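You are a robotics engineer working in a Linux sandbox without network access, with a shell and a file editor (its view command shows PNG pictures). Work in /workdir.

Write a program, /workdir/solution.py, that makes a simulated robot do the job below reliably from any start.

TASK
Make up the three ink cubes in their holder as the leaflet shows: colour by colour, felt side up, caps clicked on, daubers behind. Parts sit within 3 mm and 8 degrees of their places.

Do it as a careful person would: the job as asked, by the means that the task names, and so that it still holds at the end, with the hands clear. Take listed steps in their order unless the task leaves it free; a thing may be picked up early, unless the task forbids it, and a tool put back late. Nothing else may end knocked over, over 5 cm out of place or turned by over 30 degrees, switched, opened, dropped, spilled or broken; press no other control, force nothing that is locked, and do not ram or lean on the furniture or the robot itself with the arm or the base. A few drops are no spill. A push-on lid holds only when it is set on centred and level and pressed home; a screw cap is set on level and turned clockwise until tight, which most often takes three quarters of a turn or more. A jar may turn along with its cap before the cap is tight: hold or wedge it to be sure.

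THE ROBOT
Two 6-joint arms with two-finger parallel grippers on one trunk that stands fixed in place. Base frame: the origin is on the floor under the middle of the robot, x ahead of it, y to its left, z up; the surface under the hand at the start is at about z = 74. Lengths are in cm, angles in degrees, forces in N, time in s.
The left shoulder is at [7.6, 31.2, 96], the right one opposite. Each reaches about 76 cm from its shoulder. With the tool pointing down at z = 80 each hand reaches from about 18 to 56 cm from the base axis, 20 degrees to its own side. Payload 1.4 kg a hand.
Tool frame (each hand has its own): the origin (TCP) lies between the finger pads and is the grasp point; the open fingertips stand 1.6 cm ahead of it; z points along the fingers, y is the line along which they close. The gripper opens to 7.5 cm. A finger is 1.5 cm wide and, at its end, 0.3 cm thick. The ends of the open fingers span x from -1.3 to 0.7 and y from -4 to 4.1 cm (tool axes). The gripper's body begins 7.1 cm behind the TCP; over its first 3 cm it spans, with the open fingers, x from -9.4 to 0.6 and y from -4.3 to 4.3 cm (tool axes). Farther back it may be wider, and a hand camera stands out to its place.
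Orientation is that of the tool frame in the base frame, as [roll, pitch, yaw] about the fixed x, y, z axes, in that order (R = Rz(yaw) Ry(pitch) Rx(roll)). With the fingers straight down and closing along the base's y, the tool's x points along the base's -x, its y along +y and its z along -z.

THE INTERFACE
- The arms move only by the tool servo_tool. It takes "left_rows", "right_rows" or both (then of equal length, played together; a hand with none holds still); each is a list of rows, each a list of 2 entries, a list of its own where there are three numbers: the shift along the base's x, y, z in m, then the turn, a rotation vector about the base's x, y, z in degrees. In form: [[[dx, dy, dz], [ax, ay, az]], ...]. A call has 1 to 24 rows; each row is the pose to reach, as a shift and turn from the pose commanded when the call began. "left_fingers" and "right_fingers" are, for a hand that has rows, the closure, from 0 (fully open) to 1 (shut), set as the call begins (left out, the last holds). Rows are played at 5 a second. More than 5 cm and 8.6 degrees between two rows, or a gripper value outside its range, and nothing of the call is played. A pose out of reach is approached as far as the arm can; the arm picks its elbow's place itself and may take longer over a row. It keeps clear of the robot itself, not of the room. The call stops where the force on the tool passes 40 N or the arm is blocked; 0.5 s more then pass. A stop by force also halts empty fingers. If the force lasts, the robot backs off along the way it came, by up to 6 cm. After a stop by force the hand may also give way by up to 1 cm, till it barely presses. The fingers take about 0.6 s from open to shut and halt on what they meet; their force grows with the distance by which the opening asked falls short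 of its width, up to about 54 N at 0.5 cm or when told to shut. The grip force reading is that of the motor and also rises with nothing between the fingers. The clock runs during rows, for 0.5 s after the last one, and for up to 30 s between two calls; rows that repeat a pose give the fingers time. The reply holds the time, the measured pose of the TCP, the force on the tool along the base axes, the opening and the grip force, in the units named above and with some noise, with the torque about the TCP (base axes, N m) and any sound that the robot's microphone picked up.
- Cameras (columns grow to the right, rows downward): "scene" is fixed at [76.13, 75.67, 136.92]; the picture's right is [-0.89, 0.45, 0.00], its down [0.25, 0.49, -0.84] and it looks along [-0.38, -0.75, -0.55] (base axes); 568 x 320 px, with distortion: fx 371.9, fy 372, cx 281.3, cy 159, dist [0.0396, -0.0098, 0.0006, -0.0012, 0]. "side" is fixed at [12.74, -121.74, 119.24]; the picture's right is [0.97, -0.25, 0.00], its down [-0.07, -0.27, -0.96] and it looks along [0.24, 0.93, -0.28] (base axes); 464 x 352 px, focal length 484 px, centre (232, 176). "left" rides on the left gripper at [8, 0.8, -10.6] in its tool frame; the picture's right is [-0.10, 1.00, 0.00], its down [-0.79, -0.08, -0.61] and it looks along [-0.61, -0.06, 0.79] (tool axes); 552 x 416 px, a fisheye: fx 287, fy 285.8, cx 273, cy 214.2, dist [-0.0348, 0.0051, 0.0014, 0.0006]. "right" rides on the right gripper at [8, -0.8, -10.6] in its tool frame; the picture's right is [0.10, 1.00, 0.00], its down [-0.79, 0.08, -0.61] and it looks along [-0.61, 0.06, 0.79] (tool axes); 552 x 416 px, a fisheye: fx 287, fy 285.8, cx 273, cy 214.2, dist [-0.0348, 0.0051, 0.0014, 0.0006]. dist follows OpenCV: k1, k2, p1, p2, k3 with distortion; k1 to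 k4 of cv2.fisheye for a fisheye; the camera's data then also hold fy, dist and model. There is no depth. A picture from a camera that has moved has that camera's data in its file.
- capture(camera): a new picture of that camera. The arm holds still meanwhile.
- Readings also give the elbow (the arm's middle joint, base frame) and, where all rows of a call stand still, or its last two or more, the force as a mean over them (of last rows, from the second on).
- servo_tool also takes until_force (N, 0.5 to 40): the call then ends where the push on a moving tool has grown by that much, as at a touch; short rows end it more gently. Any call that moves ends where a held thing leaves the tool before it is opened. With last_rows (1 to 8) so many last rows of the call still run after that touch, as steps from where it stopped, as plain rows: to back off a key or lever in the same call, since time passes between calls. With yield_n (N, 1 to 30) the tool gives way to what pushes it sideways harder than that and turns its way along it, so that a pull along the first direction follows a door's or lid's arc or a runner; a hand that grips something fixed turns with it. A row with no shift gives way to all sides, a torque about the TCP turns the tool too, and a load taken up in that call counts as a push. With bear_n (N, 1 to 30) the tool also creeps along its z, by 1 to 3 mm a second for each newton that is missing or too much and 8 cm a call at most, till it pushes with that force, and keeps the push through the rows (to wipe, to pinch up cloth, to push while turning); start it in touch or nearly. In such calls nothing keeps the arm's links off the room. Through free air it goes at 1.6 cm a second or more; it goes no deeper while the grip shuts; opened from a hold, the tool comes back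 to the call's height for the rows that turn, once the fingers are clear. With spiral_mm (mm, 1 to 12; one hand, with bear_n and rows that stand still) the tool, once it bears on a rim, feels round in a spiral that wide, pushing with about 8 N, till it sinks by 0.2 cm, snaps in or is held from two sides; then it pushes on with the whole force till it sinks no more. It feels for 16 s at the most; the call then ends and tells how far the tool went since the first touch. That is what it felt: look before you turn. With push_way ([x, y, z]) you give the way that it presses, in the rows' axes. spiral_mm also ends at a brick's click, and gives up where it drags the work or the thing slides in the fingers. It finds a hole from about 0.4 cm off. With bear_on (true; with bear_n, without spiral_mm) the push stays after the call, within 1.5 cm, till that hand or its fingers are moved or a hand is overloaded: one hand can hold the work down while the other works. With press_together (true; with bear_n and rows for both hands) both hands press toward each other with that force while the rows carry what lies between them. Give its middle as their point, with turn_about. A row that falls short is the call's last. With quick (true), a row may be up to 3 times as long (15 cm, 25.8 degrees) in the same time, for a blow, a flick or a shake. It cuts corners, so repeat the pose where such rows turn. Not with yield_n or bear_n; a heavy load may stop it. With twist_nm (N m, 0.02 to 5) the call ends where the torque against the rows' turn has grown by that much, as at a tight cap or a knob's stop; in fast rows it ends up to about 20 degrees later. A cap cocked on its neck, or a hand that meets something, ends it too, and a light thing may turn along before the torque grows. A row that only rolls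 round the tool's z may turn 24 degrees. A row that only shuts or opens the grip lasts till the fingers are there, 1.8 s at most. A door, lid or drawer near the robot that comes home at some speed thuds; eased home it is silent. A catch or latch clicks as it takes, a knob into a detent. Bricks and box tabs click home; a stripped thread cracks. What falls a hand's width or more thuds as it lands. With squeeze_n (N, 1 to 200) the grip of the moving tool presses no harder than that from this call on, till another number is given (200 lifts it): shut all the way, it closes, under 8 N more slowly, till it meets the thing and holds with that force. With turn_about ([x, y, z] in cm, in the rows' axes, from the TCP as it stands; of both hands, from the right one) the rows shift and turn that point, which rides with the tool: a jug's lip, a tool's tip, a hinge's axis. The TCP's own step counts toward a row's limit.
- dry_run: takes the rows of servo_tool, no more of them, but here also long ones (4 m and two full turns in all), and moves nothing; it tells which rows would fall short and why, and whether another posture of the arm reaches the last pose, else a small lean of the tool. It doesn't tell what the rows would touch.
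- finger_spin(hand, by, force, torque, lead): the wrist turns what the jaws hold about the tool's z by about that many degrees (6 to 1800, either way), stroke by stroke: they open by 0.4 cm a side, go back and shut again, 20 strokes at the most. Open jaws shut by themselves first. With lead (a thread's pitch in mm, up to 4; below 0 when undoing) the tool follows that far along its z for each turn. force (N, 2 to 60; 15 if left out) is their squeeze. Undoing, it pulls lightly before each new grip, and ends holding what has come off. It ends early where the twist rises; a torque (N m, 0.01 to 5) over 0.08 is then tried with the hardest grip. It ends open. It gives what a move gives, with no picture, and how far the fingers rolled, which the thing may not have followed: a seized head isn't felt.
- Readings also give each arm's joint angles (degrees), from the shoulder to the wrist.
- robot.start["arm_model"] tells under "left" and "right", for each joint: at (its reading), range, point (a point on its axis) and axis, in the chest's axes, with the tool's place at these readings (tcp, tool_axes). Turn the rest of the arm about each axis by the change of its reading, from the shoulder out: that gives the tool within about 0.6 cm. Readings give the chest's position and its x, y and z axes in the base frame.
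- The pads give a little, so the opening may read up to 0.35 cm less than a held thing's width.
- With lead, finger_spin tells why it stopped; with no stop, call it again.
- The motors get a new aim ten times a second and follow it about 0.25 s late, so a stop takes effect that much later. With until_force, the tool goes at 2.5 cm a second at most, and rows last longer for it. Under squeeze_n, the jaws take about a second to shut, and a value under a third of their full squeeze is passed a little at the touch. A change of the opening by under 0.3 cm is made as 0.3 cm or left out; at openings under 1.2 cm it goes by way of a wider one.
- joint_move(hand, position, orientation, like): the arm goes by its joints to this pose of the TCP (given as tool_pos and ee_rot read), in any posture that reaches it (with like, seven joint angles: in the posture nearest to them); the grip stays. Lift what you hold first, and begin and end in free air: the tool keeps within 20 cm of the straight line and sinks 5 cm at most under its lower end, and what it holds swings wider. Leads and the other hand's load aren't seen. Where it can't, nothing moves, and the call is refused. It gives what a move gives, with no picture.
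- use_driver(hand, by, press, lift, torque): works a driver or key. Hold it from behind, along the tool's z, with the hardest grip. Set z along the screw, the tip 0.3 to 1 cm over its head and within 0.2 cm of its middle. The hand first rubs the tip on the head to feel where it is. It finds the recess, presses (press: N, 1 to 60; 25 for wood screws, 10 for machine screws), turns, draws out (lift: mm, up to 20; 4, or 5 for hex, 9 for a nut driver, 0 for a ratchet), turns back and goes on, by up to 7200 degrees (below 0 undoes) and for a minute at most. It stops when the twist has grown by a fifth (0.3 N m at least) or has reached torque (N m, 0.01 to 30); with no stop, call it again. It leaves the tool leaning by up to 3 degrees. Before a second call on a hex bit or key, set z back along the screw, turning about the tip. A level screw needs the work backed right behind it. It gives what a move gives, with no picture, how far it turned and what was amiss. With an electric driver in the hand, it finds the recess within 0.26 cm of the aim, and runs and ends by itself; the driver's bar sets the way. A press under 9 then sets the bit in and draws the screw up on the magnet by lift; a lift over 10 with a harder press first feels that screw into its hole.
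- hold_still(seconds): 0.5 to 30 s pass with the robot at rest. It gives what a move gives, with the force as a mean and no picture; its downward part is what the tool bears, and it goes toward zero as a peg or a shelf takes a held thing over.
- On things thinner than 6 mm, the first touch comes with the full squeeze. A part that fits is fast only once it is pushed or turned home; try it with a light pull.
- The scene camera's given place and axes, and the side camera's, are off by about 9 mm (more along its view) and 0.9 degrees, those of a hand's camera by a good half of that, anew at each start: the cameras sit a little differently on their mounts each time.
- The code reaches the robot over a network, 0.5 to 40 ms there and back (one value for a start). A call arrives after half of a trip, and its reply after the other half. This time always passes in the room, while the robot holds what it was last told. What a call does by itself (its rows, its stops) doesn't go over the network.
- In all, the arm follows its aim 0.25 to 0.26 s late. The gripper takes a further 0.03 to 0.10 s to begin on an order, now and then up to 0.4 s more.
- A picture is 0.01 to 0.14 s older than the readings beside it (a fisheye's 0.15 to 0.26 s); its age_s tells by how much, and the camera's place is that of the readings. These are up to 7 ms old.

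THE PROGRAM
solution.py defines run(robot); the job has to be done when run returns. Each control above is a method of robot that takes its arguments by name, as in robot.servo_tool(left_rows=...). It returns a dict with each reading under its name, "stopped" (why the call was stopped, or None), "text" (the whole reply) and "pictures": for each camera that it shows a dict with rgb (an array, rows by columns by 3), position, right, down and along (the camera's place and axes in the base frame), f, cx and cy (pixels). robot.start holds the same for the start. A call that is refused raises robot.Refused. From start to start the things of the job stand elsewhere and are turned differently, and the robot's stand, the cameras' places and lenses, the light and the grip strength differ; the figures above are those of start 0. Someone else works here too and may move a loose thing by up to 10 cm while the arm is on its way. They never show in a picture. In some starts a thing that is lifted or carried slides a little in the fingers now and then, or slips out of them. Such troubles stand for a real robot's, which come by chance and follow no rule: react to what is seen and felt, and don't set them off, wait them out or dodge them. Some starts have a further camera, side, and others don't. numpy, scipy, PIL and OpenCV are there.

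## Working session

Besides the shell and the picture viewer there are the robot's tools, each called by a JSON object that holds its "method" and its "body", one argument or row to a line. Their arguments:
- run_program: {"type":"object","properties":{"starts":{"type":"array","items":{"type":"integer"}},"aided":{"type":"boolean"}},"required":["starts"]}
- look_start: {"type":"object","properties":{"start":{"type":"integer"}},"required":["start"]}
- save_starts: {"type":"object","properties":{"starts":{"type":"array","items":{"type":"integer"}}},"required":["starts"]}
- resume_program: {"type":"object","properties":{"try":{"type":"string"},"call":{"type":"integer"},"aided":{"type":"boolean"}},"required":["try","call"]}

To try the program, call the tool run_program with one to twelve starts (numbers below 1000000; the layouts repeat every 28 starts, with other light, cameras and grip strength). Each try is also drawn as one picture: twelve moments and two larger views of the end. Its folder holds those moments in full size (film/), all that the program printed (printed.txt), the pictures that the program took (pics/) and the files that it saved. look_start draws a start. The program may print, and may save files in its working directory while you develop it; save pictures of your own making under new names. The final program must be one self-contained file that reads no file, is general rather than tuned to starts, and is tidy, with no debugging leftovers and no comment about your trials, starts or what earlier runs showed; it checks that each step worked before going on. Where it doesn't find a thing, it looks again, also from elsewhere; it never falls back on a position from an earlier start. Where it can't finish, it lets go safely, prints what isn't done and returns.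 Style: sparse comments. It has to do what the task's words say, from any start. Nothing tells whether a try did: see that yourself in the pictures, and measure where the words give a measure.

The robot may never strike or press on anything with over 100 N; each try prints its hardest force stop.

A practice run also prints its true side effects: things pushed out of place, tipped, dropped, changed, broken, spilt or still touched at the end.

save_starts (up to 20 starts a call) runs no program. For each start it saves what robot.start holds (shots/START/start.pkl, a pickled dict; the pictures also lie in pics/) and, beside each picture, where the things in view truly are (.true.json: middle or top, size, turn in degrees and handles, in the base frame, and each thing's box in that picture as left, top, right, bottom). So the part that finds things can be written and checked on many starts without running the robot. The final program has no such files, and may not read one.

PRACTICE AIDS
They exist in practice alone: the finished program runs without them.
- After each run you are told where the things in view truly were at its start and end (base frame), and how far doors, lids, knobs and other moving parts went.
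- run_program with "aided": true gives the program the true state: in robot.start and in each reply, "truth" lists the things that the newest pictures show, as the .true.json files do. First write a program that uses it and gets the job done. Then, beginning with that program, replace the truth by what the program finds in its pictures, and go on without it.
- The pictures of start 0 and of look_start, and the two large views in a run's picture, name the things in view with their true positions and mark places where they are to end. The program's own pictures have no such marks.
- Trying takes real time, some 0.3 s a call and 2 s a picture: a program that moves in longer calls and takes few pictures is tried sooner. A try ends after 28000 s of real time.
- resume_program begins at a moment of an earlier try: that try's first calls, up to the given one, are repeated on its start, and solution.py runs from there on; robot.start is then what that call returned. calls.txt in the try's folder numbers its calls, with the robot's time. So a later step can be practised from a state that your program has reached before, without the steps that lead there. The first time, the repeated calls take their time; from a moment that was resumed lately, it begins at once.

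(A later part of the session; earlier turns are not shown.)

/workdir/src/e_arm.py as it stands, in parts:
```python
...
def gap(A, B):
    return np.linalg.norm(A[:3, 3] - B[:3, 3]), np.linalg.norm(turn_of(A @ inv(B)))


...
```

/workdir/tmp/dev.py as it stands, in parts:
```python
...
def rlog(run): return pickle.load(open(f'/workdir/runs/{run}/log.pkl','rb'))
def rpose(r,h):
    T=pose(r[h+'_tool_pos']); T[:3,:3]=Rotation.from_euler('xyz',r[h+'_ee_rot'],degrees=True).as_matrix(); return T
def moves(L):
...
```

```bash
cd /workdir && cat src/f_plan.py src/g_scene.py
```

```text
# ---------------------------------------------------------------- planning grips

GRIP_LEVEL = {'base': 0.9, 'felt': 0.85, 'cap': 0.55, 'dauber': 2.6}
SEAT_LEVEL = {'base': -0.75, 'felt': 0.65, 'cap': 0.9, 'dauber': -0.7}
ENTRY_LEVEL = {'base': 0.0, 'felt': 1.35, 'cap': 1.35, 'dauber': 0.0}
CARRY_LEVEL = TABLE + 7.0
LEAFLET_FOOT = 64.0

Grip = namedtuple('Grip', 'cost tool opening')


def finger_points():
    """One finger's skin in the tool's frame, with y counted from its pad."""
    points = []
    for z in (1.6, 1.1, 0.6, 0, -0.7, -1.5, -2.4, -3.4, -4.5, -5.7, -7.1):
        back = np.interp(-z, (-1.6, -0.3, 7.1), (-0.5, -1.3, -9.4))
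        thick = np.interp(-z, (-1.6, 0.2, 7.1), (0.3, 0.65, 2.8))
        points += [(x, y, z) for x in np.linspace(back, 0.55, int((0.55 - back) / 0.8) + 2) for y in (0, thick)]
    return np.array(points)


def box_points(xs, ys, zs):
    return np.array([(x, y, z) for x in np.linspace(*xs) for y in np.linspace(*ys) for z in np.linspace(*zs)])


FINGER = finger_points()
PALM = np.vstack([box_points((-9.4, 0.6, 3), (-4.3, 4.3, 3), (-10, -7.1, 2)), box_points((-8.5, 0, 2), (-4, 4, 2), (-21, -15, 2)),
                  box_points((6.8, 10.2, 3), (-2.6, 2.6, 4), (-13.2, -9.8, 3))])


def hand_points(opening):
    finger = FINGER + (0, opening / 2, 0)
    return np.vstack([finger, finger * (1, -1, 1), PALM])


def grip_pose(kind, yaw, pitch):
    """The tool's pose in the frame of the part it grips."""
    lean = np.radians(pitch)
    height = GRIP_LEVEL[kind] + 1.6 * np.cos(lean) + 0.5 * abs(np.sin(lean))
    return upright(0, 0, 0, yaw) @ hand_pose((-0.9 * np.sin(lean), 0, height), 0, pitch)


def touch_pose(spot, heading, pitch, roll=0):
    """The tool's pose with the tips of its shut fingers on a spot."""
    T = hand_pose((0, 0, 0), heading, pitch) @ pose(turn=(0, 0, roll))
    return shifted(T, spot - apply(T, (0.4 * np.cos(np.radians(roll)), 0, 1.6)))


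def past_leaflet(points, foot):
    """How far points reach through the plane of a leaflet that leans back from its foot."""
    return (points[:, 0] - foot - 0.45 * (points[:, 2] - TABLE)).max()


def clearance(tool, opening, obstacles):
    """The hand's least distance from the obstacles, all the way down to this pose."""
    points = apply(tool, hand_points(opening))
    least = min(points[-len(PALM):, 2].min() - TABLE - 1, 1 - past_leaflet(points, max(LEAFLET_FOOT, tool[0, 3] + 4)))
    for T, box in obstacles:
        if np.linalg.norm(T[:2, 3] - tool[:2, 3]) < 32:
            distances = distance_to(box, apply(inv(T), points))
            least = min(least, distances.min(), distances[-len(PALM):].min() - 0.7)
    return least


def best_grip(arm, kind, part, pitch, obstacles, rooms, liking=lambda tool: 0):
    """The cheapest way to have the hand on a part at this pitch, or None; rooms are spare openings to try."""
    best = None
    for yaw in range(0, 360, 15 if kind == 'dauber' else 90):
        tool = part @ grip_pose(kind, yaw, pitch)
        margin = min(arm.margin(tool), arm.margin(shifted(tool, 2.5 * UP)))
        if margin < 6:
            continue
        strain = 20 / margin + 0.004 * abs(joints_for(arm.side, tool)[4:] - (90, 0)).sum() + liking(tool)
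        if best and strain > best.cost:
            continue
        for room in rooms:
            opening = SHAPES[kind].width + room
            free = clearance(tool, opening, obstacles)
            cost = strain + 1.5 * (rooms[0] - room) + 4 * max(0.7 - free, 0)
            if free > 0.15 and (best is None or cost < best.cost):
                best = Grip(cost, tool, opening)
            if free > 0.7:
                break
    return best


def heading_of(tool):
    """The level direction in which the hand faces, from its closing line."""
    return np.degrees(np.arctan2(-tool[0, 1], tool[1, 1]))


def bearing(way):
    return np.degrees(np.arctan2(way[1], way[0]))


def facing_way(kind, T, heading):
    """The same part, with its x axis on the side nearest to a heading."""
    turn = heading - yaw_of(T)
    return T @ upright(0, 0, 0, turn if kind == 'dauber' else 90 * round(turn / 90))


def look_pose(spot, yaw, pitch, distance):
    """A tool pose that has a spot in the free half of the picture."""
    T = hand_pose((0, 0, 0), yaw, pitch)
    return shifted(T, spot - apply(T, np.array([8, 0, -10.6]) + distance * np.array([-0.42, 0, 0.91])))


# ---------------------------------------------------------------- knowing where things are

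TABLE_LOOKS = ((62, 8, -25, 22), (36, 8, -25, 0), (66, 26, -10, 25), (55, 42, 10, 12), (34, 36, 0, 0))


class Scene:
    """The holder, the loose parts and the seated ones, as far as the hand cameras have shown them."""

    def __init__(self, arms):
        self.arms = arms
        self.holder = None
        self.loose = {}
        self.seated = set()

    def use(self, arm):
        for other in self.arms:
            if other is not arm:
                other.park()

    def seat(self, name, holder=None):
        holder = self.holder if holder is None else holder
        return holder @ pose((DAUBER_ROW * (name.kind == 'dauber'), COLUMN[name.colour], SEAT_LEVEL[name.kind]))

    def parts(self, but=None, holder=None):
        """Poses and boxes of the parts."""
        poses = {**self.loose, **{name: self.seat(name, holder) for name in self.seated}}
        return [(T, SHAPES[name.kind].box) for name, T in poses.items() if name != but]

    def obstacles(self, but):
        return self.parts(but) + [(self.holder, PLATE)]

    def look_from(self, arm, tool):
        self.use(arm)
        arm.travel(tool, TABLE + 12, opening=7.5)
        return arm.look()

    def table_looks(self, arm):
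        return [look_pose((x, y * arm.side, TABLE), yaw * arm.side, pitch, 33) for x, y, yaw, pitch in TABLE_LOOKS]

    def close_look(self, arm, spot, yaw, least_pitch=0, distances=(23, 30)):
        """A pose from which the arm sees a spot well, or None."""
        poses = (look_pose(spot, yaw, pitch, distance) for distance in distances for pitch in range(least_pitch, 36, 5))
        return next((T for T in poses if arm.margin(T) > 10 and T[2, 3] > TABLE + 9.5
                     and past_leaflet(apply(T, hand_points(7.5)), LEAFLET_FOOT) < 0), None)

    def survey(self):
        """Find the holder, calibrate both arms on it, and find the parts."""
        views, sights, tips = [], [], {}

        def visit(arm, tool):
            view = self.look_from(arm, tool)
            views.append((arm, view))
            known = any(a is arm for a, _, _ in sights)
            guess = self.holder if known else find_holder(view)
            fit = fit_holder(view, guess, 0.7 if known else 1.5)
            trace('   visit', arm.hand, fit.found, fit.sought, level=2)  # dev
            if fit.found > 120 and fit.share > 0.75:
                sights.append((arm, view, fit))
                self.holder = calibrate(guess if self.holder is None else self.holder, sights, tips)
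                return True
            return False

        for arm in self.arms:
            centre = np.array([52, 6 * arm.side, HOLDER_TOP]) if self.holder is None else self.holder[:3, 3] + (2, 0, 0)
            if not any(visit(arm, look_pose(centre + (0, y * arm.side, 0), -20 * arm.side, 12, 34)) for y in (0, 12, -12, 24)):
                raise Trouble('the holder was not found')
            for yaw, pitch in ((35, 15), (0, 25), (0, 0), (-40, 0), (-80, 15)):
                tool = self.close_look(arm, self.holder[:3, 3] + (2, 0, 0), yaw * arm.side, pitch)
                if tool is not None:
                    visit(arm, tool)
            for tool in self.table_looks(arm):
                visit(arm, tool)
            own = [view for a, view in views if a is arm]
            guesses = own[0].project(apply(inv(arm.mount), tip_points(7.5)))
            found = [[p for p in (find_tip(view, guess) for view in own) if p is not None] for guess in guesses]
            if min(map(len, found)) > 2:
                tips[arm] = own[0].rays([np.median(p, 0) for p in found])
        self.holder = calibrate(self.holder, sights, tips)
        for arm, view in views:
            view.camera = arm.true_camera(view.reading, arm.errors)
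        self.loose = self.agreed([view for _, view in views])
        trace('survey', twist(self.holder), len(self.loose), 'sights', [a.hand[0] for a, _, _ in sights].count('l'), len(sights), 'tips', len(tips))  # dev

    def sightings(self, view):
        for name, T, score in sight_parts(view):
            if name not in self.seated and distance_to(PLATE, apply(inv(self.holder), T[:3, 3] + UP)) > 0.3:
                yield name, T, (score - 0.68) * min(30 / np.linalg.norm(T[:3, 3] - view.camera[:3, 3]), 1.5) ** 2

    def agreed(self, views):
        """For each part, the sighting that the pictures back best."""
        seen = [sighting for view in views for sighting in self.sightings(view)]
        ranked = sorted(((weight + sum(w for n, P, w in seen if n == name and gap(P, T)[0] < 1.2), name, T)
                         for name, T, weight in seen), key=lambda row: -row[0])
        parts = {}
        for _, name, T in ranked:
            if name not in parts and all(gap(T, P)[0] > 2 for P in parts.values()):
                parts[name] = T
        return parts

    def note(self, view):
        """Take over what a picture shows clearly."""
        for name, T, weight in sorted(self.sightings(view), key=lambda sighting: sighting[2]):
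            taken = any(gap(T, P)[0] < 2 for other, P in self.loose.items() if other != name)
            if weight > 0.15 and not taken or name not in self.loose and not taken:
                if name not in self.loose or gap(T, self.loose[name])[0] > 1.5: trace('   noted', *name, T[:3, 3], '%.2f' % weight)  # dev
                self.loose[name] = T

    def local_holder(self, view, guess, spread, hiding=()):
        """The holder as this picture shows it, which cancels the arm's error nearby; None if it doesn't."""
        fit = fit_holder(view, guess, spread, self.parts(holder=guess) + list(hiding))
        trace('   holder', fit.found, fit.sought, twist(inv(guess) @ view.camera @ fit.T), level=1 + (fit.share > 0.85 and fit.found > 60))  # dev
        return view.camera @ fit.T if fit.found > 35 and fit.share > 0.7 else None

    def sight(self, arm, name):
        """A close look at a loose part; gives its pose."""
        view = arm.look()
        self.note(view)
        fit = fit_part(view, name, self.loose[name], (0.6, 0.6, 0.25, 0.5, 0.5, 8), self.obstacles(name))
        trace('   sight', fit.found, fit.sought, twist(inv(self.loose[name]) @ fit.T), level=1 + (fit.share > 0.85))  # dev
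        if fit.found < 15 or fit.share < 0.7:
            del self.loose[name]
            raise Trouble('it is not where it was')
        self.loose[name] = upright(*fit.T[:3, 3], yaw_of(fit.T))
        return self.loose[name]

    def search(self, name, near):
        """Look for a part, first where it was last, then all over the table."""
        arms = sorted(self.arms, key=lambda arm: np.linalg.norm(near - arm.foot))
        spot = np.r_[near[:2], TABLE]
        looks = [(arms[0], self.close_look(arms[0], spot, bearing(spot - arms[0].foot) + turn, 0, (28, 36, 44)))
                 for turn in (0, 50, -50)]
        for arm, tool in looks + [(arm, tool) for arm in arms for tool in self.table_looks(arm)]:
            if tool is not None:
                self.note(self.look_from(arm, tool))
                if name in self.loose:
                    return
        raise Trouble('it was not found')

    def seated_offset(self, view, name, holder):
        """A part's pose relative to its seat, or None if the picture doesn't show it there."""
        seat = self.seat(name, holder)
        guess = seat @ pose((0, 0, 0.1 * (name.kind == 'cap')))
        fit = fit_part(view, name, guess, (0.08, 0.08, 0.15, 1, 1, 1), [(holder, PLATE)], (1.5,) * 4)
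        trace('   seated', fit.found, fit.sought, twist(inv(seat) @ fit.T))  # dev
        return inv(seat) @ fit.T if fit.found > 15 and fit.share > 0.5 else None

    def free_spots(self, name):
        """Spots on the table, with the room round them."""
        spots = np.array([(x, y, TABLE) for x in range(28, 62, 2) for y in range(-44, 45, 2)])
        room = np.min([distance_to(box, apply(inv(T), spots + UP)) for T, box in self.obstacles(name)], 0)
        return spots[room > 4], room[room > 4]
```

```bash
cd /workdir && cat src/h_job.py; cat tmp/devwrap.py
```

```text
# ---------------------------------------------------------------- the job

ORDER = [Name(colour, kind) for kind in KINDS for colour in COLOURS]
SQUEEZE = 30
ATTEMPTS = 12
PRESSES = range(8, 40, 3)
# half width, tilt about each axis, distance kept from the walls, and pull against them (N)
DIP = {'base': (2.0, 5, 0.3, 1.6), 'felt': (1.4, 6, 0.28, 1.2), 'cap': (1.75, 4, -0.17, -1.2), 'dauber': (0.7, 7, 0.25, 1.2)}
SUNK = {'base': 0.45, 'felt': 0.45, 'cap': 0.33, 'dauber': 0.4}

Route = namedtuple('Route', 'cost arm take put')


class Job:
    def __init__(self, robot):
        self.robot = robot
        self.arms = [Arm(robot, hand) for hand in SIDE]
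        self.scene = Scene(self.arms)
        self.held = None
        self.last_place = None
        self.clicked = set()

    def use(self, arm):
        self.scene.use(arm)
        self.arm = arm
        return arm

    def done(self, name):
        return name in (self.clicked if name.kind == 'cap' else self.scene.seated)

    # ------------------------------------------------------------ planning

    def seat_grips(self, name):
        """The (arm, pitch, grip) that can seat a part without leaning the hand more than needed."""
        goal = self.scene.seat(name)
        around = [(T, box) for T, box in self.scene.parts(name) if gap(T, goal)[0] > 2]
        grips = [(arm, pitch, best_grip(arm, name.kind, goal, pitch, around, (0.8,), lambda T: abs(heading_of(T)) / 90))
                 for pitch in range(0, 46, 5) for arm in self.arms]
        grips = [choice for choice in grips if choice[2]]
        if not grips:
            raise Trouble('its seat is out of reach')
        return [choice for choice in grips if choice[1] <= max(30, grips[0][1] + 5)]

    def route(self, name, start, puts):
        """The cheapest way to take a part for one of the (arm, pitch, grip) that put it somewhere, or None."""
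        obstacles, routes = self.scene.obstacles(name), []
        for arm, pitch, put in puts:
            take = best_grip(arm, name.kind, start, pitch, obstacles, (1.8, 1.2, 0.7))
            if take:
                routes.append(Route(take.cost + (put.cost if put else 0) + pitch / 15, arm, take, put))
        return min(routes, key=lambda route: route.cost, default=None)

    def staging_grip(self, name, pitch):
        """The grip that sets a part down where it is easy to take for its seat."""
        arm, scene, puts = self.arm, self.scene, self.seat_grips(name)
        seater = min(puts, key=lambda choice: choice[2].cost + choice[1] / 15)[0]
        spots, room = scene.free_spots(name)
        strain = sum(abs(np.linalg.norm((spots - a.foot)[:, :2], axis=1) - 42).clip(5) for a in (arm, seater))
        for spot in spots[np.argsort(strain - 3 * room.clip(0, 8))][:60]:
            goal = upright(*spot, bearing(arm.outward(spot)))
            put = best_grip(arm, name.kind, goal, pitch, scene.obstacles(name), (1.5,))
            if put and put.cost < 3 and self.route(name, goal, puts):
                return goal, put
        raise Trouble('there is no room to set it down')

    # ------------------------------------------------------------ taking and setting down

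    def pick(self, name, route):
        arm, take, scene, shape = self.use(route.arm), route.take, self.scene, SHAPES[name.kind]
        heading, pitch = heading_of(take.tool), 180 - tilt_of(take.tool)
        trace('  pick', arm.hand, take.tool[:3, 3], 'heading %.0f pitch %.0f open %.1f cost %.1f' % (heading, pitch, take.opening, route.cost))  # dev
        arm.travel(arm.raised(take.tool, take.tool[2, 3] + 5), CARRY_LEVEL + 2, opening=7.5)
        for rise in (shape.height - GRIP_LEVEL[name.kind] + 0.8, 0):
            part = facing_way(name.kind, scene.sight(arm, name), heading)
            target = part @ grip_pose(name.kind, 0, pitch)
            shift, turn = gap(target, take.tool)
            if shift > 2.5 or turn > 20 or arm.margin(target) < 2 or clearance(target, take.opening, scene.obstacles(name)) < 0.02:
                raise Trouble('the grip has to be planned anew')
            arm.reach(arm.raised(target, target[2, 3] + rise), 0.3 if rise else 0.15, 0.8, opening=take.opening)
        arm.grip(0, 6, squeeze_n=SQUEEZE)
        if not self.holds(name):
            arm.grip(take.opening)
            raise Trouble('the grip missed')
        del scene.loose[name]
        self.held = inv(arm.tool) @ upright(*part[:3, 3], heading_of(arm.tool))
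        self.held[1, 3] = 0
        arm.rise(4)
        self.feel(name, arm.look(), (0.2, 0.15, 0.12, 0.5, 0.7, 0.8), (8, 5, 3, 1.5, 1.5, 1.5))

    def holds(self, name):
        return abs(self.arm.width + 0.08 - SHAPES[name.kind].width) < 0.3

    def feel(self, name, view, sigma, spans):
        """Measure how the part sits between the fingers, where it may have slid."""
        if not self.holds(name):
            raise Trouble('it slipped out')
        expected = self.arm.tool @ self.held
        kept = fit_part(view, name, expected, sigma, spans=spans)
        slid = fit_part(view, name, expected, (0.5, 0.1, 0.5, 1, 6, 1), spans=(14, 10, 8, 5, 3, 1.5, 1.5, 1.5))
        fit = slid if slid.share > kept.share + 0.1 else kept
        trace('   held', kept.found, kept.sought, twist(inv(expected) @ kept.T), '| slid', slid.found, slid.sought, twist(inv(expected) @ slid.T), 'SLID' * (fit is slid), 'w', self.arm.width, level=1 + (kept.share > 0.85))  # dev
        if fit.found < 12 or fit.share < 0.65:
            raise Trouble('it sits oddly in the fingers')
        self.held = inv(self.arm.tool) @ fit.T

    def carry(self, goal):
        arm = self.arm
        arm.travel(goal @ inv(self.held), CARRY_LEVEL + inv(self.held)[2, 3])

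    def lower(self, name, goal):
        """Put the held part on the table and let go."""
        arm = self.arm
        tool = goal @ inv(self.held)
        arm.reach(shifted(tool, 0.7 * UP), 0.3, 1.0)
        arm.follow([arm.pressing(tool, -1.8 * UP, goal[:3, 3])], 0.4)
        self.scene.loose[name] = upright(*(arm.tool @ self.held)[:2, 3], TABLE, yaw_of(goal))
        self.release(name, 1.5)

    def release(self, name, room):
        arm = self.arm
        arm.follow([arm.joints(arm.tool)], 1)
        arm.grip(SHAPES[name.kind].width + room)
        self.held = None
        arm.rise(4)

    def set_down(self, name):
        for _ in range(3):
            goal, put = self.staging_grip(name, 180 - tilt_of(self.held))
            goal = facing_way(name.kind, goal, heading_of(put.tool))
            trace('  set down', self.arm.hand, goal[:3, 3])  # dev
            self.carry(shifted(goal, 5.5 * UP))
            self.scene.note(self.arm.look())
            self.scene.loose.pop(name, None)
            if all(distance_to(box, apply(inv(T), goal[:3, 3] + UP)) > 3.2 for T, box in self.scene.obstacles(name)):
                return self.lower(name, goal)
        raise Trouble('there is no room to set it down')

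    def drag(self, name):
        """Draw a part that no grip fits to a better place, under a fingertip."""
        scene, shape = self.scene, SHAPES[name.kind]
        start, obstacles = scene.loose[name], scene.obstacles(name)
        arm = self.use(min(self.arms, key=lambda arm: np.linalg.norm(start[:3, 3] - arm.foot)))
        heading, top = bearing(arm.outward(start[:3, 3])), 1.5 if name.kind == 'base' else shape.height
        roll = -90 * np.sign(start[1, 3])
        attitudes = [(pitch, 0) for pitch in range(5, 26, 5)] + [(pitch, roll) for pitch in range(30, 61, 3)]
        for attitude in attitudes:
            tool = touch_pose(apply(start, top * UP), heading, *attitude)
            if arm.margin(tool) > 14 and clearance(tool, 0, obstacles) > 0.3:
                break
        else:
            raise Trouble('it is out of reach')
        trace('  drag', arm.hand, start[:3, 3], attitude)  # dev
        arm.travel(arm.raised(tool, tool[2, 3] + 4), CARRY_LEVEL + 2, opening=0)
        start = scene.sight(arm, name)
        spot = apply(start, top * UP)
        if np.linalg.norm(spot - apply(tool, 1.6 * UP)) > 3:
            raise Trouble('it has moved')
        shift = self.drag_way(name, touch_pose(spot, heading, *attitude))
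        trace('   by', shift)  # dev
        arm.reach(touch_pose(spot + 0.9 * UP, heading, *attitude), 0.25, 1.0)
        stops = [spot + share * shift for share in np.linspace(0, 1, 8)]
        path = [arm.pressing(touch_pose(stop, heading, *attitude), -2.0 * UP, stop) for stop in stops]
        arm.follow(path[:1], 0.4)
        arm.follow(path, 0.6)
        arm.follow([arm.joints(arm.tool)], 1)
        scene.loose[name] = shifted(start, shift)
        arm.rise(5)
        scene.note(arm.look())

    def drag_way(self, name, tool):
        """The shortest clear shift after which a part can be taken, or else the one that brings it nearest."""
        arm, start, obstacles = self.arm, self.scene.loose[name], self.scene.obstacles(name)
        ways = []
        for length in (3, 5, 7, 9):
            for turn in range(-60, 61, 20) if arm.margin(tool) < 30 else range(-180, 180, 30):
                shift = -length * upright(0, 0, 0, turn)[:3, :3] @ arm.outward(start[:3, 3])
                steps = np.outer(np.linspace(0.3, 1, 4), shift)
                room = min(distance_to(box, apply(inv(T), start[:3, 3] + UP + steps)).min() for T, box in obstacles)
                if room > 0.7 * SHAPES[name.kind].width and all(clearance(shifted(tool, step), 0, obstacles) > 0.3 for step in steps):
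                    route = self.route(name, shifted(start, shift), [(arm, pitch, None) for pitch in range(0, 41, 10)])
                    ways.append((route.cost if route else 20 + shift @ arm.outward(start[:3, 3]), shift))
        if not ways:
            raise Trouble('it is hemmed in')
        return min(ways, key=lambda way: way[0])[1]

    # ------------------------------------------------------------ seating

    def seat(self, name, put):
        arm, scene, shape = self.arm, self.scene, SHAPES[name.kind]
        holder, depth = scene.holder, ENTRY_LEVEL[name.kind] - SEAT_LEVEL[name.kind]

        def seat():
            return facing_way(name.kind, scene.seat(name, holder), heading_of(put.tool))

        def bearings(view, spread):
            found = scene.local_holder(view, holder, spread, [(arm.tool @ self.held, shape.box)])
            if found is None:
                raise Trouble('the holder is not seen well')
            return found

        trace('  seat', arm.hand, 'heading %.0f margin %.0f' % (heading_of(put.tool), arm.margin(put.tool)), 'tip', '%.2f' % apply(inv(self.held), (0.5, 0, 1.6))[2])  # dev
        self.carry(shifted(seat(), (depth + 2.2) * UP))
        arm.snapped = False
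        for _ in range(3):
            view = arm.look()
            self.feel(name, view, (0.05, 0.05, 0.05, 0.3, 0.3, 0.3), (1.5,) * 3)
            holder = bearings(view, 0.6)
            self.insert(name, seat(), depth)
            holder = bearings(arm.look(), 0.3)
            offset = inv(seat()) @ arm.tool @ self.held
            trace('   sunk', twist(offset))  # dev
            if not self.holds(name):
                raise Trouble('it slipped out')
            if offset[2, 3] < SUNK[name.kind] and tilt_of(offset) < 3.5 or arm.snapped:
                break
            arm.follow([arm.joints(arm.tool)], 1)
            arm.move(shifted(seat(), (depth + 2.2) * UP) @ inv(self.held))
        else:
            raise Trouble('it does not go in')
        self.release(name, 0.8)
        view = arm.look()
        scene.seated.add(name)
        holder = scene.local_holder(view, holder, 0.3)
        if holder is None or scene.seated_offset(view, name, holder) is None:
            trace('   DOUBT')  # dev
        if arm.snapped:
            self.clicked.add(name)

    def insert(self, name, seat, depth):
        """Dip one corner into the opening, draw it against two walls, and stand the part up as it sinks."""
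        arm, (half, tilt, inset, pull) = self.arm, DIP[name.kind]
        square = inv(seat) @ self.scene.holder
        way = square[:3, :3] @ np.r_[np.sign(apply(inv(self.scene.holder), arm.foot)[:2]), 0]

        def tool_at(inset, level, tilt):
            part = pose(way * (half - inset) + level * UP, tilt * cross(UP, way)) @ pose(-way * half)
            return seat @ part @ inv(self.held)

        def push(*steps):
            path = [arm.pressing(tool_at(*place), seat[:3, :3] @ (way * side - UP * down), apply(seat, place[1] * UP))
                    for *place, side, down in steps]
            if not arm.follow(path, 0.5):
                raise Trouble(arm.reply['stopped'] or 'its seat is out of reach')
            trace('      push', twist(inv(seat) @ arm.tool @ self.held), 'corner', apply(inv(seat) @ arm.tool @ self.held, way * half) - way * half - (0, 0, depth), level=2)  # dev

        arm.reach(tool_at(inset, depth + 0.3, tilt), 0.12, 0.6)
        push((inset, depth - 0.2, tilt, 0, 1.2))
        push((0, depth - 0.3, tilt, pull, 1.5))
        push((0, max(depth - 0.55, 0), tilt / 2, pull, 2.5), (0, 0, 0, pull / 2, 3), (0, 0, 0, 0, 4))

    def press(self, name):
        """Push a cap home with the shut fingers."""
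        scene, height = self.scene, SHAPES['cap'].height
        spot = apply(scene.seat(name), height * UP)
        choices = [(pitch - 6 * (arm is self.arm), arm, bearing(arm.outward(spot)), pitch)
                   for arm in self.arms for pitch in range(8, 45, 3)]
        _, arm, heading, pitch = min((c for c in choices if c[1].margin(touch_pose(spot, *c[2:])) > 20), key=lambda c: c[0])
        self.use(arm)
        trace('  press', arm.hand, 'pitch', pitch)  # dev
        arm.travel(touch_pose(spot + 3 * UP, heading, pitch), CARRY_LEVEL + 1, opening=0)
        view = arm.look()
        holder = scene.local_holder(view, scene.holder, 0.6)
        if holder is None:
            raise Trouble('the holder is not seen well')
        scene.seated_offset(view, name, holder)
        spot = apply(scene.seat(name, holder), (height + 0.2) * UP)
        tool = touch_pose(spot, heading, pitch)
        arm.reach(shifted(tool, 0.4 * UP), 0.2, 0.8)
        arm.snapped = False
        arm.follow([arm.pressing(tool, -2 * UP, spot)], 0.4)
        for force in PRESSES:
            going = arm.follow([arm.pressing(tool, -force * UP, spot)], 1.0)
            trace('      force', force, arm.reply[arm.hand + '_contact_force'], twist(inv(tool) @ arm.tool), level=1 + (going and not arm.snapped))  # dev
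            if arm.snapped or not going:
                break
        arm.follow([arm.joints(shifted(tool, 0.5 * UP))], 2)
        arm.rise(3)
        arm.move(shifted(tool, 3 * UP))
        view = arm.look()
        holder = scene.local_holder(view, holder, 0.3)
        offset = None if holder is None else scene.seated_offset(view, name, holder)
        if not arm.snapped and (offset is None or offset[2, 3] > 0.08):
            raise Trouble('it did not click')
        self.clicked.add(name)

    # ------------------------------------------------------------ the whole

    def advance(self, name):
        """Take the next step that brings a part toward its seat."""
        scene = self.scene
        if self.held is not None:
            self.set_down(name)
        elif name in scene.seated:
            self.press(name)
        elif name not in scene.loose:
            scene.search(name, self.last_place)
        else:
            self.last_place = scene.loose[name][:3, 3]
            route = self.route(name, scene.loose[name], self.seat_grips(name))
            fetch = route or self.route(name, scene.loose[name], [(arm, pitch, None) for arm in self.arms for pitch in range(0, 46, 5)])
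            if not fetch:
                return self.drag(name)
            self.pick(name, fetch)
            if route:
                self.seat(name, route.put)

    def recover(self, name):
        """Get the hand clear after a step that went wrong."""
        arm = self.arm
        if self.held is not None and not self.holds(name):
            self.last_place = (arm.tool @ self.held)[:3, 3]
            self.held = None
        if not arm.parked and arm.tool[2, 3] < CARRY_LEVEL + 2:
            arm.follow([arm.joints(arm.raised(arm.tool, arm.tool[2, 3] + 3))], 1)
            arm.command = arm.reading

    def install(self, name):
        self.last_place = self.scene.holder[:3, 3]
        for _ in range(ATTEMPTS):
            if self.done(name):
                break
            try:
                self.advance(name)
            except (Trouble, self.robot.Refused) as trouble:
                print(f'{name.colour} {name.kind}: {trouble}')
                trace('  TROUBLE', trouble)  # dev
                self.recover(name)
                if 'not found' in str(trouble): break  # dev

    def work(self):
        self.scene.survey()
        for name in ORDER:
            trace(*name)  # dev
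            self.install(name)
            if not self.done(name):
                break
        for arm in self.arms:
            arm.park()
        left = [f'{name.colour} {name.kind}' for name in ORDER if not self.done(name)]
        if left:
            print('Not done:', ', '.join(left))


def run(robot):
    Job(robot).work()


import pickle, time, traceback, io
np.set_printoptions(precision=2, suppress=True, linewidth=200, floatmode='fixed')
_run = run
_TRACE = []; _LOG = []
def trace(*a, level=1):
    b = io.StringIO(); print(*a, file=b, end=''); _TRACE.append('%s%4d %s' % ('.' if level > 1 else ' ', len(_LOG) - 1, b.getvalue()))
class _Rec:
    def __init__(s, robot):
        s.robot = robot; s.start = robot.start; s.Refused = robot.Refused; _LOG.append(('start', {}, robot.start))
    def __getattr__(s, n):
        def f(**k):
            r = getattr(s.robot, n)(**k)
            _LOG.append((n, k, r))
            if n != 'capture':
                ex = [l for l in r['text'].split('\n') if l and not l.startswith(('t:', 'left_', 'right_', 'chest', 'left joints', 'right joints', 'stops so far', 'stopped in'))]
                if ex or r['stopped']: trace('  !!', r['stopped'], ex)
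            return r
        return f
def run(robot):
    del _TRACE[:], _LOG[:]
    rec = _Rec(robot); t0 = time.process_time()
    try: _run(rec)
    except Exception: print(traceback.format_exc()); trace(traceback.format_exc())
    print('calls', len(_LOG), 'pics', sum(l[0] == 'capture' for l in _LOG), 'cpu %.0f' % (time.process_time() - t0))
    if 'fake' not in robot.start:
        pickle.dump(_LOG, open('log.pkl', 'wb')); open('trace.txt', 'w').write('\n'.join(_TRACE) + '\n')
```

```bash
cd /workdir && cat tmp/dev.py tmp/replay.py tmp/show.py; ls runs; grep -v '^\.' runs/013_start1/trace.txt | cut -c1-200
```

```text
import glob,sys,pickle,json
_src=''.join(open(f).read() for f in sorted(glob.glob('/workdir/src/[a-z]_*.py')))
exec(compile(_src,'sol','exec'))
def trace(*a,level=1): pass
np.set_printoptions(precision=2,suppress=True,linewidth=170)
from common import load,truth
def campose(p):
    T=np.eye(4); u,_,v=np.linalg.svd(np.array([p['right'],p['down'],p['along']]).T); T[:3,:3]=u@v; T[:3,3]=p['position']; return T
def tkey(n):
    w=n.split(); return Name(w[0],{'base':'base','insert':'felt','cap':'cap','dauber':'dauber'}.get(w[-1]))
def tpose(t): return upright(t['centre'][0],t['centre'][1],t['foot_top_z'][0],t['yaw'])
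def showlab(v):
    return np.array([[0,160,160],[160,60,200],[255,110,0],[150,120,60],[255,255,255],[40,40,40],[128,128,128]],np.uint8)[v.label]
def disp(v): return (np.clip(v.light**(1/2.2)*.85,0,1)*255).astype(np.uint8)
def crop_fit(v,T,measure,half=60,z=3,span=1.5,centre=(0,0,1)):
    pts,tg,n,w,_=measure(T,span); px=v.project(apply(T,pts)); c=np.rint(v.project(apply(T,[centre]))[0])
    M=np.array([[-z,0,(c[0]+half)*z],[0,-z,(c[1]+half)*z]],float); im=cv2.warpAffine(disp(v),M,(2*half*z,2*half*z),flags=cv2.INTER_CUBIC)
    for p,t,ww in zip(px,tg,w):
        cv2.circle(im,tuple(np.rint((M[:,:2]@p+M[:,2])*16).astype(int)),16,(0,255,0) if ww>0 and np.linalg.norm(p-t)<.45*span else (255,0,0) if ww>0 else (0,0,255),-1,cv2.LINE_AA,4)
    return im
def tile(ims,cols,out):
    H=max(i.shape[0] for i in ims); W=max(i.shape[1] for i in ims); ims=[cv2.copyMakeBorder(i,0,H-i.shape[0],0,W-i.shape[1],0) for i in ims]
    while len(ims)%cols: ims.append(ims[0]*0)
    cv2.imwrite(out,np.vstack([np.hstack(ims[i:i+cols]) for i in range(0,len(ims),cols)])[:,:,::-1])
def rlog(run): return pickle.load(open(f'/workdir/runs/{run}/log.pkl','rb'))
def rpose(r,h):
    T=pose(r[h+'_tool_pos']); T[:3,:3]=Rotation.from_euler('xyz',r[h+'_ee_rot'],degrees=True).as_matrix(); return T
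def moves(L):
    cmd={h:rpose(L[0][2],h) for h in SIDE}; prev=L[0][2]
    for i,(n,k,r) in enumerate(L):
        if n!='servo_tool': continue
        for h in SIDE:
            if h+'_rows' in k:
                d,a=k[h+'_rows'][-1]; c0=cmd[h]; c=pose(turn=a)@c0; c[:3,3]=c0[:3,3]+np.array(d)*100; cmd[h]=c
                if r['stopped'] or 'bear_n' in k: cmd[h]=rpose(r,h)
                yield i,h,k,c0,c,prev,r
        prev=r
def fits(run): return pickle.load(open(f'/workdir/runs/{run}/fits.pkl','rb'))
def fview(L,f): return View(L[f['i']][2]['pictures'][f['hand']],f['camera'])
# replay a logged run through the solution.py stored with it, collecting the fits it made
import sys,pickle,io,contextlib
def replay(run):
    src=open(f'/workdir/runs/{run}/solution.py').read(); src=src[:src.index('import pickle, time, traceback')]
    G={'trace':lambda *a,**k:None}; exec(compile(src,'old','exec'),G); L=pickle.load(open(f'/workdir/runs/{run}/log.pkl','rb'))
    class Fake:
        start=L[0][2]; i=0
        class Refused(Exception): pass
        def __getattr__(s,n):
            def f(**k):
                Fake.i+=1; assert L[Fake.i][0]==n,(Fake.i,n); return L[Fake.i][2]
            return f
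    F=[]; V={}; look=G['Arm'].look
    def plain(x):
        if type(x).__name__=='Name': return tuple(x)
        return x
    def look2(self):
        v=look(self); v.index=Fake.i; v.tool=self.tool; v.hand=self.hand; v.width=self.width
        sc=jobs[0].scene
        V[Fake.i]=dict(i=Fake.i,hand=self.hand,camera=v.camera.copy(),tool=v.tool,holder=None if sc.holder is None else sc.holder.copy(),loose={tuple(n):T.copy() for n,T in sc.loose.items()},seated=[tuple(n) for n in sc.seated],errors=self.errors.copy()); return v
    G['Arm'].look=look2
    for fn in ('fit_part','fit_holder'):
        def wrap(fn=fn,f=G[fn]):
            def g(view,*a,**k):
                r=f(view,*a,**k)
                F.append(dict(fn=fn,by=sys._getframe(1).f_code.co_name,i=view.index,camera=view.camera.copy(),tool=view.tool,hand=view.hand,width=view.width,args=[plain(x) for x in a],kw=k,T=r.T.copy(),found=r.found,sought=r.sought)); return r
            G[fn]=g
        wrap()
    jobs=[]; init=G['Job'].__init__
    def init2(s,r): jobs.append(s); init(s,r)
    G['Job'].__init__=init2
    with contextlib.redirect_stdout(io.StringIO()):
        try: G['run'](Fake())
        except Exception as e: print(repr(e),file=sys.stderr)
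    pickle.dump(F,open(f'/workdir/runs/{run}/fits.pkl','wb')); pickle.dump(V,open(f'/workdir/runs/{run}/views.pkl','wb')); return F,jobs[0]
if __name__=='__main__':
    for run in sys.argv[1:]:
        F,job=replay(run); print(run,len(F))
        for a in job.arms: print(a.errors.round(2).tolist())
# show.py RUN i j k ... : pictures with the fits made on them (red: guess, green: result)
from dev import *
import os
run=sys.argv[1]
if not os.path.exists(f'/workdir/runs/{run}/views.pkl'): os.system(f'python replay.py {run} >/dev/null')
L=rlog(run); F=fits(run); V=pickle.load(open(f'/workdir/runs/{run}/views.pkl','rb')); ims=[]
full='full' in sys.argv; lab='lab' in sys.argv; bare='bare' in sys.argv
for i in [int(a) for a in sys.argv[2:] if a.isdigit()]:
    while L[i][0]!='capture': i-=1
    v=fview(L,V[i]); z=1.1 if full else 2.0
    im=cv2.resize(showlab(v) if lab else disp(v),None,fx=z,fy=z,interpolation=cv2.INTER_CUBIC)
    def dots(px,c):
        for p in px: cv2.circle(im,tuple(np.rint(((p+.5)*z-.5)*16).astype(int)),12,c,-1,cv2.LINE_AA,4)
    for f in F:
        if f['i']!=i or bare: continue
        if f['fn']=='fit_holder':
            dots(v.pixels(apply(f['args'][0],FRAME_EDGES[:,:3])),(255,0,0)); dots(v.project(apply(f['T'],FRAME_EDGES[:,:3])),(0,255,0))
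        else:
            sh=SHAPES[f['args'][0][1]]
            for T,c in ((f['args'][1],(255,0,0)),(f['T'],(0,255,0))):
                T=inv(f['camera'])@T; dots(v.project(apply(T,visible_edges(v,T,sh)[:,:3])),c)
    im=np.ascontiguousarray(im[::-1,::-1])
    if not full: im=im[int(110*z):int(390*z),int(130*z):int(430*z)].copy()
    cv2.putText(im,str(i),(5,25),0,.8,(255,255,0),2); ims.append(im)
tile(ims,min(3,len(ims)),'a.png')
002_start1
004_start0
005_start0
006_start28
007_start0
008_start0
009_start0
010_start0
011_start0
012_start1
012_start2
013_start1
013_start2
   26       RESYNC
   28       RESYNC
   34       RESYNC
   36       RESYNC
   43 survey [53.37 -3.03 76.00  0.00  0.00  2.14] 12 sights 6 12 tips 2
   43 teal base
   43   pick right [42.40  3.98 76.57] heading 60 pitch 15 open 5.8 cost 2.3
   51   seat right heading 2 margin 38 tip 0.82
   53    held 47 56 [-0.04 -0.03 -0.04 -0.04 -0.17  0.09] | slid 45 53 [ 0.07 -0.00 -0.11 -0.13 -2.86  0.18]  w 3.94
   58    sunk [-0.12  0.16  0.88  1.04  0.80 -0.38]
   68    sunk [-0.08 -0.05  0.21  0.27  0.56 -0.17]
   72    seated 47 58 [ 0.02 -0.03  0.07 -0.09 -0.17  0.01]
   72 purple base
   72   pick right [42.31 -4.24 76.57] heading 39 pitch 20 open 5.8 cost 2.4
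   80   seat right heading 2 margin 37 tip 0.75
   90    sunk [-0.13 -0.06  0.26  0.25  0.87 -0.21]
   94    seated 40 56 [-0.01 -0.04  0.04 -0.15 -0.12 -0.18]
   94 orange base
   94   pick right [ 43.55 -18.66  76.54] heading 6 pitch 30 open 5.8 cost 3.4
  102   seat right heading 2 margin 33 tip 0.76
  113    sunk [-0.09 -0.06  0.16 -0.06  0.59 -0.28]
  117    seated 36 55 [-0.05 -0.01 -0.01 -0.30  0.02  0.31]
  117 teal felt
  117   pick right [ 63.90 -13.03  76.49] heading 27 pitch 30 open 4.6 cost 5.1
  119    sight 33 44 [-0.56  0.10  0.29 -0.03 -0.02  6.00]
  121    sight 22 42 [ 0.36 -0.03 -0.65 -0.11  0.00 -0.34]
  121   TROUBLE it is not where it was
  123       RESYNC
  124    noted teal felt [ 79.28 -24.87  74.00] 0.04
  124   drag right [ 79.28 -24.87  74.00] (54, np.float64(90.0))
  126       RESYNC
  127    sight 0 45 [-0.00  0.00  0.00  0.00  0.00 -0.00]
  127   TROUBLE it is not where it was
  130    noted teal felt [ 64.02 -13.65  74.00] 0.15
  130   pick right [ 63.62 -13.86  76.49] heading 27 pitch 30 open 4.6 cost 5.2
  131       RESYNC
  136   TROUBLE the grip has to be planned anew
  137   drag right [ 64.01 -13.03  73.65] (30, np.float64(90.0))
  138       RESYNC
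  139    by [ 1.34 -4.82  0.00]
  143       RESYNC
  150   pick right [ 64.39 -17.62  76.49] heading 33 pitch 30 open 4.6 cost 4.3
  151       RESYNC
  153       RESYNC
  154       RESYNC
  155       RESYNC
  156       RESYNC
  157       RESYNC
  158       RESYNC
  159   !! stopped in row 3 (right hand): the force on the tool passed its limit at 40 N (the readings are from after the stop); the commanded pose is now the measured one []
  159   TROUBLE stopped in row 3 (right hand): the force on the tool passed its limit at 40 N (the readings are from after the stop); the commanded pose is now the measured one
  160   pick right [ 64.51 -16.91  75.81] heading 29 pitch 30 open 4.6 cost 5.2
  163       RESYNC
  169       RESYNC
  174       unsettled 0.39 0.67
  177   seat right heading 2 margin 65 tip 1.03
  179    holder 0 161 [-0.00  0.00 -0.00  0.00 -0.00 -0.00]
  179   TROUBLE the holder is not seen well
  180   set down right [30.00  2.00 74.00]
  188   pick right [29.82  1.58 76.52] heading 53 pitch 15 open 4.6 cost 2.2
  189       RESYNC
  201   seat right heading 2 margin 36 tip 0.74
  206       RESYNC
  211    sunk [-0.13 -0.09  0.17 -0.01  0.14 -0.22]
  215    seated 41 45 [ 0.03 -0.07 -0.06  0.11  0.32  0.01]
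  215 purple felt
  216   drag left [77.93 33.01 74.00] (51, np.float64(-90.0))
  219    by [-8.59  2.70  0.00]
  226   pick left [69.33 35.64 76.40] heading 15 pitch 40 open 4.6 cost 3.4
  241   set down left [30.00  0.00 74.00]
  251   pick right [29.86 -0.56 76.52] heading 39 pitch 20 open 4.6 cost 2.6
  253    noted purple felt [30.38  1.16 74.00] 0.62
  262   seat right heading 2 margin 36 tip 0.73
  270       RESYNC
  275    sunk [ 0.25  0.18  0.80  0.30 -0.59 -0.02]
  277       RESYNC
  288    sunk [-0.14 -0.11  0.21  0.15  0.63 -0.26]
  292    seated 44 45 [ 0.03 -0.07 -0.02  0.05  0.03 -0.04]
  292 orange felt
  292   pick right [ 37.87 -28.60  76.49] heading 48 pitch 30 open 4.6 cost 3.8
  293       RESYNC
  304   seat right heading 2 margin 32 tip 0.86
  316    sunk [-0.09 -0.07  0.08  0.20  0.17 -0.01]
  320    seated 29 46 [ 0.03  0.02 -0.01 -0.12  0.94 -0.07]
  320 teal cap
  322   pick left [54.98 27.11 76.15] heading 87 pitch 0 open 5.8 cost 1.1
  333   set down left [32.00 -2.00 74.00]
  343   pick right [31.73 -2.16 76.22] heading 39 pitch 15 open 5.8 cost 2.2
  353   seat right heading 2 margin 36 tip 0.49
  361    sunk [ 0.11  0.06  0.12  0.65 -0.70  0.15]
  365    seated 88 96 [ 0.09  0.06  0.14 -0.34  0.38 -0.08]
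  365   press right pitch 11
  367    seated 75 95 [ 0.05  0.06  0.19 -0.09  0.37  0.12]
  375   !! None ['heard: snap']
  375       force 23 [-2.0, 0.1, 24.9] [ 0.38 -0.07  0.09 -0.18  0.58  0.10]
  377       RESYNC
  379    seated 71 94 [-0.07  0.01  0.07 -0.26  0.28 -0.07]
  379 purple cap
  379   pick right [ 43.88 -10.83  76.22] heading -9 pitch 20 open 5.8 cost 2.7
  382       RESYNC
  394   seat right heading 2 margin 36 tip 0.68
  403    sunk [-0.01  0.07  0.15  0.19  0.16  0.22]
  407    seated 84 95 [ 0.13  0.06  0.08 -0.37 -0.03  0.25]
  407   press right pitch 17
  409    seated 87 93 [ 0.08  0.07  0.15 -0.13 -0.21 -0.01]
  418   !! None ['heard: snap']
  418       force 14 [-1.9, -1.0, 16.1] [ 0.46 -0.03  0.08  0.09  0.80 -0.12]
  420       RESYNC
  421       RESYNC
  422    seated 78 94 [-0.00  0.01  0.11 -0.25  0.58  0.10]
  422 orange cap
  424   pick left [46.81 26.39 76.22] heading 24 pitch 20 open 5.8 cost 2.5
  432   seat left heading 2 margin 41 tip 0.31
  441    sunk [ 0.07 -0.07  0.14 -0.51  0.03 -0.00]
  445    seated 85 97 [ 0.10 -0.04  0.08  0.07  0.32 -0.22]
  445   press left pitch 14
  447    seated 78 96 [ 0.09 -0.07  0.11 -0.19 -0.53 -0.37]
  456   !! None ['heard: snap']
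  456       force 17 [-1.1, 0.9, 16.0] [ 0.23 -0.08  0.45 -0.19  0.62  0.09]
  460    seated 77 97 [-0.02 -0.00  0.03  0.21  0.17 -0.23]
  460 teal dauber
  462   pick right [ 60.37 -24.23  78.26] heading -0 pitch 25 open 4.0 cost 2.9
  470   seat right heading 2 margin 35 tip 2.14
  480    sunk [-0.02 -0.02  0.03  0.41  0.32  0.19]
  484    seated 42 42 [-0.03 -0.03  0.01 -0.03  0.04  0.04]
  484 purple dauber
  484   pick right [ 54.91 -30.83  78.24] heading -0 pitch 30 open 4.0 cost 3.2
  485       RESYNC
  487       RESYNC
  496   seat right heading 17 margin 32 tip 2.51
  505    sunk [ 0.19 -0.03  0.06  0.38 -0.01  0.09]
  509    seated 46 47 [-0.04 -0.06  0.02 -0.13 -0.02 -0.10]
  509 orange dauber
  511   pick left [44.83 13.81 78.24] heading -30 pitch 30 open 4.0 cost 3.2
  519    held 44 57 [-0.08 -0.03  0.00 -0.22 -0.32  0.00] | slid 49 57 [-0.09 -0.03  0.02 -0.38 -1.25  0.04]  w 2.13
  519   seat left heading -13 margin 39 tip 2.34
  532    sunk [-0.29 -0.01  0.06 -0.16  0.75  0.01]
  536    seated 42 49 [-0.03 -0.01  0.06  0.12 -0.44  0.02]
```

```bash
cd /workdir/tmp && cat > m1.py <<'E'
from dev import *
run=sys.argv[1]; a,b=int(sys.argv[2]),int(sys.argv[3])
L=rlog(run)
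for i,h,k,c0,c,prev,r in moves(L):
    if a<=i<=b:
        R=rpose(r,h)
        print(i,h[0],'n',len(k[h+'_rows']),'t %.1f'%r['t'],'cmd',c[:3,3],'rd',R[:3,3],'gap %.2f %.1f'%gap(c,R),'F',r[h+'_contact_force'],'w',r[h+'_width'],'q',np.round(r[h+'_joint angles'],0))
E
python m1.py 013_start1 148 182; python show.py 013_start1 121 152 176 179 182 203 full
```

```text
148 r n 3 t 218.0 cmd [ 62.7  -20.94  76.51] rd [ 62.53 -20.95  76.11] gap 0.44 0.4 F [2.6, 0.4, -0.4] w 0.0 q [ 3. 61.  0. 68. 25. 83. 78.]
149 r n 6 t 219.8 cmd [ 62.82 -20.95  81.96] rd [ 62.64 -20.94  81.42] gap 0.57 0.6 F [0.7, 0.1, -0.6] w 0.0 q [ 3. 56.  0. 66. 33. 83. 78.]
151 r n 22 t 224.8 cmd [ 63.33 -20.01  81.71] rd [ 64.35 -19.95  83.79] gap 2.32 2.9 F [-0.2, 0.3, -0.1] w 7.49 q [  8.  71.   0.  28.  55.  78. -23.]
153 r n 10 t 227.3 cmd [ 62.18 -19.33  74.78] rd [ 60.87 -19.75  77.06] gap 2.67 2.5 F [-8.5, -2.9, 7.3] w 4.61 q [  9.  70.   0.  43.  48.  79. -18.]
154 r n 3 t 228.4 cmd [ 63.62 -19.08  74.7 ] rd [ 60.9  -19.76  77.1 ] gap 3.69 6.2 F [-4.5, -3.8, 12.1] w 4.61 q [  9.  71.   0.  41.  49.  80. -18.]
155 r n 3 t 229.6 cmd [ 65.05 -18.83  74.6 ] rd [ 60.95 -19.7   77.11] gap 4.89 9.4 F [-9.4, -4.9, 15.4] w 4.61 q [  9.  71.   0.  41.  49.  80. -18.]
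156 r n 3 t 230.7 cmd [ 66.44 -18.61  74.49] rd [ 61.06 -19.7   77.08] gap 6.07 13.0 F [-13.7, -6.2, 17.6] w 4.62 q [  9.  71.   0.  40.  50.  80. -18.]
157 r n 3 t 231.8 cmd [ 67.77 -18.39  74.4 ] rd [ 61.13 -19.7   77.03] gap 7.27 16.1 F [-18.0, -6.9, 21.7] w 4.62 q [  9.  71.   0.  40.  49.  80. -18.]
158 r n 3 t 232.9 cmd [ 69.06 -18.17  74.34] rd [ 61.22 -19.69  77.02] gap 8.43 19.3 F [-22.4, -8.0, 25.2] w 4.62 q [  9.  71.   0.  40.  49.  80. -18.]
159 r n 3 t 234.0 cmd [ 70.3  -17.95  74.29] rd [ 59.3  -20.01  77.1 ] gap 11.53 27.1 F [2.2, -0.5, -0.9] w 4.59 q [  9.  71.   0.  40.  54.  79. -18.]
160 r n 4 t 235.3 cmd [ 59.32 -20.01  80.09] rd [ 61.37 -19.67  79.51] gap 2.16 4.5 F [1.3, -0.5, -0.3] w 4.59 q [  9.  71.   0.  35.  54.  80. -18.]
161 r n 9 t 237.9 cmd [ 61.22 -19.67  81.09] rd [ 63.38 -19.35  80.95] gap 2.19 5.2 F [3.7, 0.9, -0.5] w 7.49 q [  9.  68.   0.  38.  48.  81. -18.]
163 r n 6 t 239.6 cmd [ 61.17 -19.82  77.42] rd [ 63.55 -19.4   77.88] gap 2.46 5.9 F [-0.2, 0.1, 0.8] w 4.61 q [  9.  70.   0.  42.  42.  81. -18.]
164 r n 2 t 240.6 cmd [ 61.06 -19.85  77.04] rd [ 63.36 -19.42  77.24] gap 2.34 5.9 F [3.3, -0.2, -1.6] w 4.61 q [  9.  71.   0.  42.  42.  81. -18.]
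166 r n 4 t 241.9 cmd [ 61.01 -19.88  75.13] rd [ 63.24 -19.49  75.37] gap 2.27 5.6 F [-0.5, 0.1, 0.5] w 4.61 q [  9.  73.   0.  42.  41.  80. -18.]
167 r n 2 t 242.8 cmd [ 61.11 -19.86  75.42] rd [ 63.26 -19.46  75.37] gap 2.19 5.3 F [1.3, 0.9, -0.1] w 4.61 q [  9.  73.   0.  42.  41.  80. -18.]
168 r n 2 t 243.8 cmd [ 61.19 -19.85  75.7 ] rd [ 63.27 -19.46  75.43] gap 2.14 5.1 F [3.3, 0.5, -0.9] w 4.61 q [  9.  73.   0.  42.  41.  80. -18.]
169 r n 2 t 244.7 cmd [ 61.26 -19.85  75.96] rd [ 63.29 -19.48  75.57] gap 2.10 4.8 F [0.1, -0.1, -0.9] w 4.61 q [  9.  73.   0.  41.  42.  80. -18.]
170 r n 2 t 245.6 cmd [ 61.33 -19.83  76.12] rd [ 63.34 -19.44  75.62] gap 2.11 4.8 F [0.6, 0.5, -0.6] w 4.61 q [  9.  73.   0.  41.  41.  80. -18.]
171 r n 2 t 246.5 cmd [ 61.36 -19.84  76.26] rd [ 63.35 -19.44  75.67] gap 2.11 4.8 F [0.1, 0.6, 0.0] w 4.61 q [  9.  73.   0.  41.  41.  80. -18.]
172 r n 2 t 247.4 cmd [ 61.39 -19.85  76.36] rd [ 63.33 -19.46  75.71] gap 2.08 4.5 F [0.4, -0.9, -1.0] w 4.61 q [  9.  73.   0.  41.  41.  80. -18.]
173 r n 2 t 248.3 cmd [ 61.43 -19.84  76.45] rd [ 63.58 -19.41  76.34] gap 2.19 5.3 F [0.1, 0.2, 0.9] w 4.61 q [  9.  72.   0.  42.  41.  80. -18.]
174 r n 2 t 249.3 cmd [ 61.32 -19.87  76.15] rd [ 63.52 -19.44  76.19] gap 2.24 5.7 F [-0.7, 0.2, -0.3] w 4.61 q [  9.  72.   0.  43.  40.  80. -18.]
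175 r n 6 t 251.8 cmd [ 61.32 -19.87  76.15] rd [ 63.53 -19.5   76.03] gap 2.24 5.5 F [0.6, 0.1, 0.0] w 2.7 q [  9.  72.   0.  42.  41.  80. -18.]
176 r n 5 t 253.3 cmd [ 61.63 -19.85  80.81] rd [ 63.64 -19.59  80.2 ] gap 2.12 4.8 F [-2.2, 0.0, -1.1] w 2.7 q [  9.  69.   0.  38.  46.  80. -19.]
178 r n 12 t 256.3 cmd [ 49.9  -13.5   81.94] rd [ 51.67 -13.32  81.75] gap 1.79 4.9 F [-0.3, 0.6, 1.0] w 2.7 q [ 22.  42.   0.  86.  28. 101.  16.]
180 r n 5 t 257.8 cmd [ 49.65 -13.69  85.09] rd [ 51.64 -13.41  84.53] gap 2.08 4.9 F [-1.7, -0.1, -0.4] w 2.7 q [ 22.  39.   0.  84.  32. 101.  16.]
181 r n 14 t 261.2 cmd [27.52 -1.29 81.77] rd [29.74 -0.99 81.83] gap 2.24 5.3 F [-0.5, 0.4, 0.2] w 2.7 q [ 51.  20.   0. 122.  12.  90.  -3.]
```

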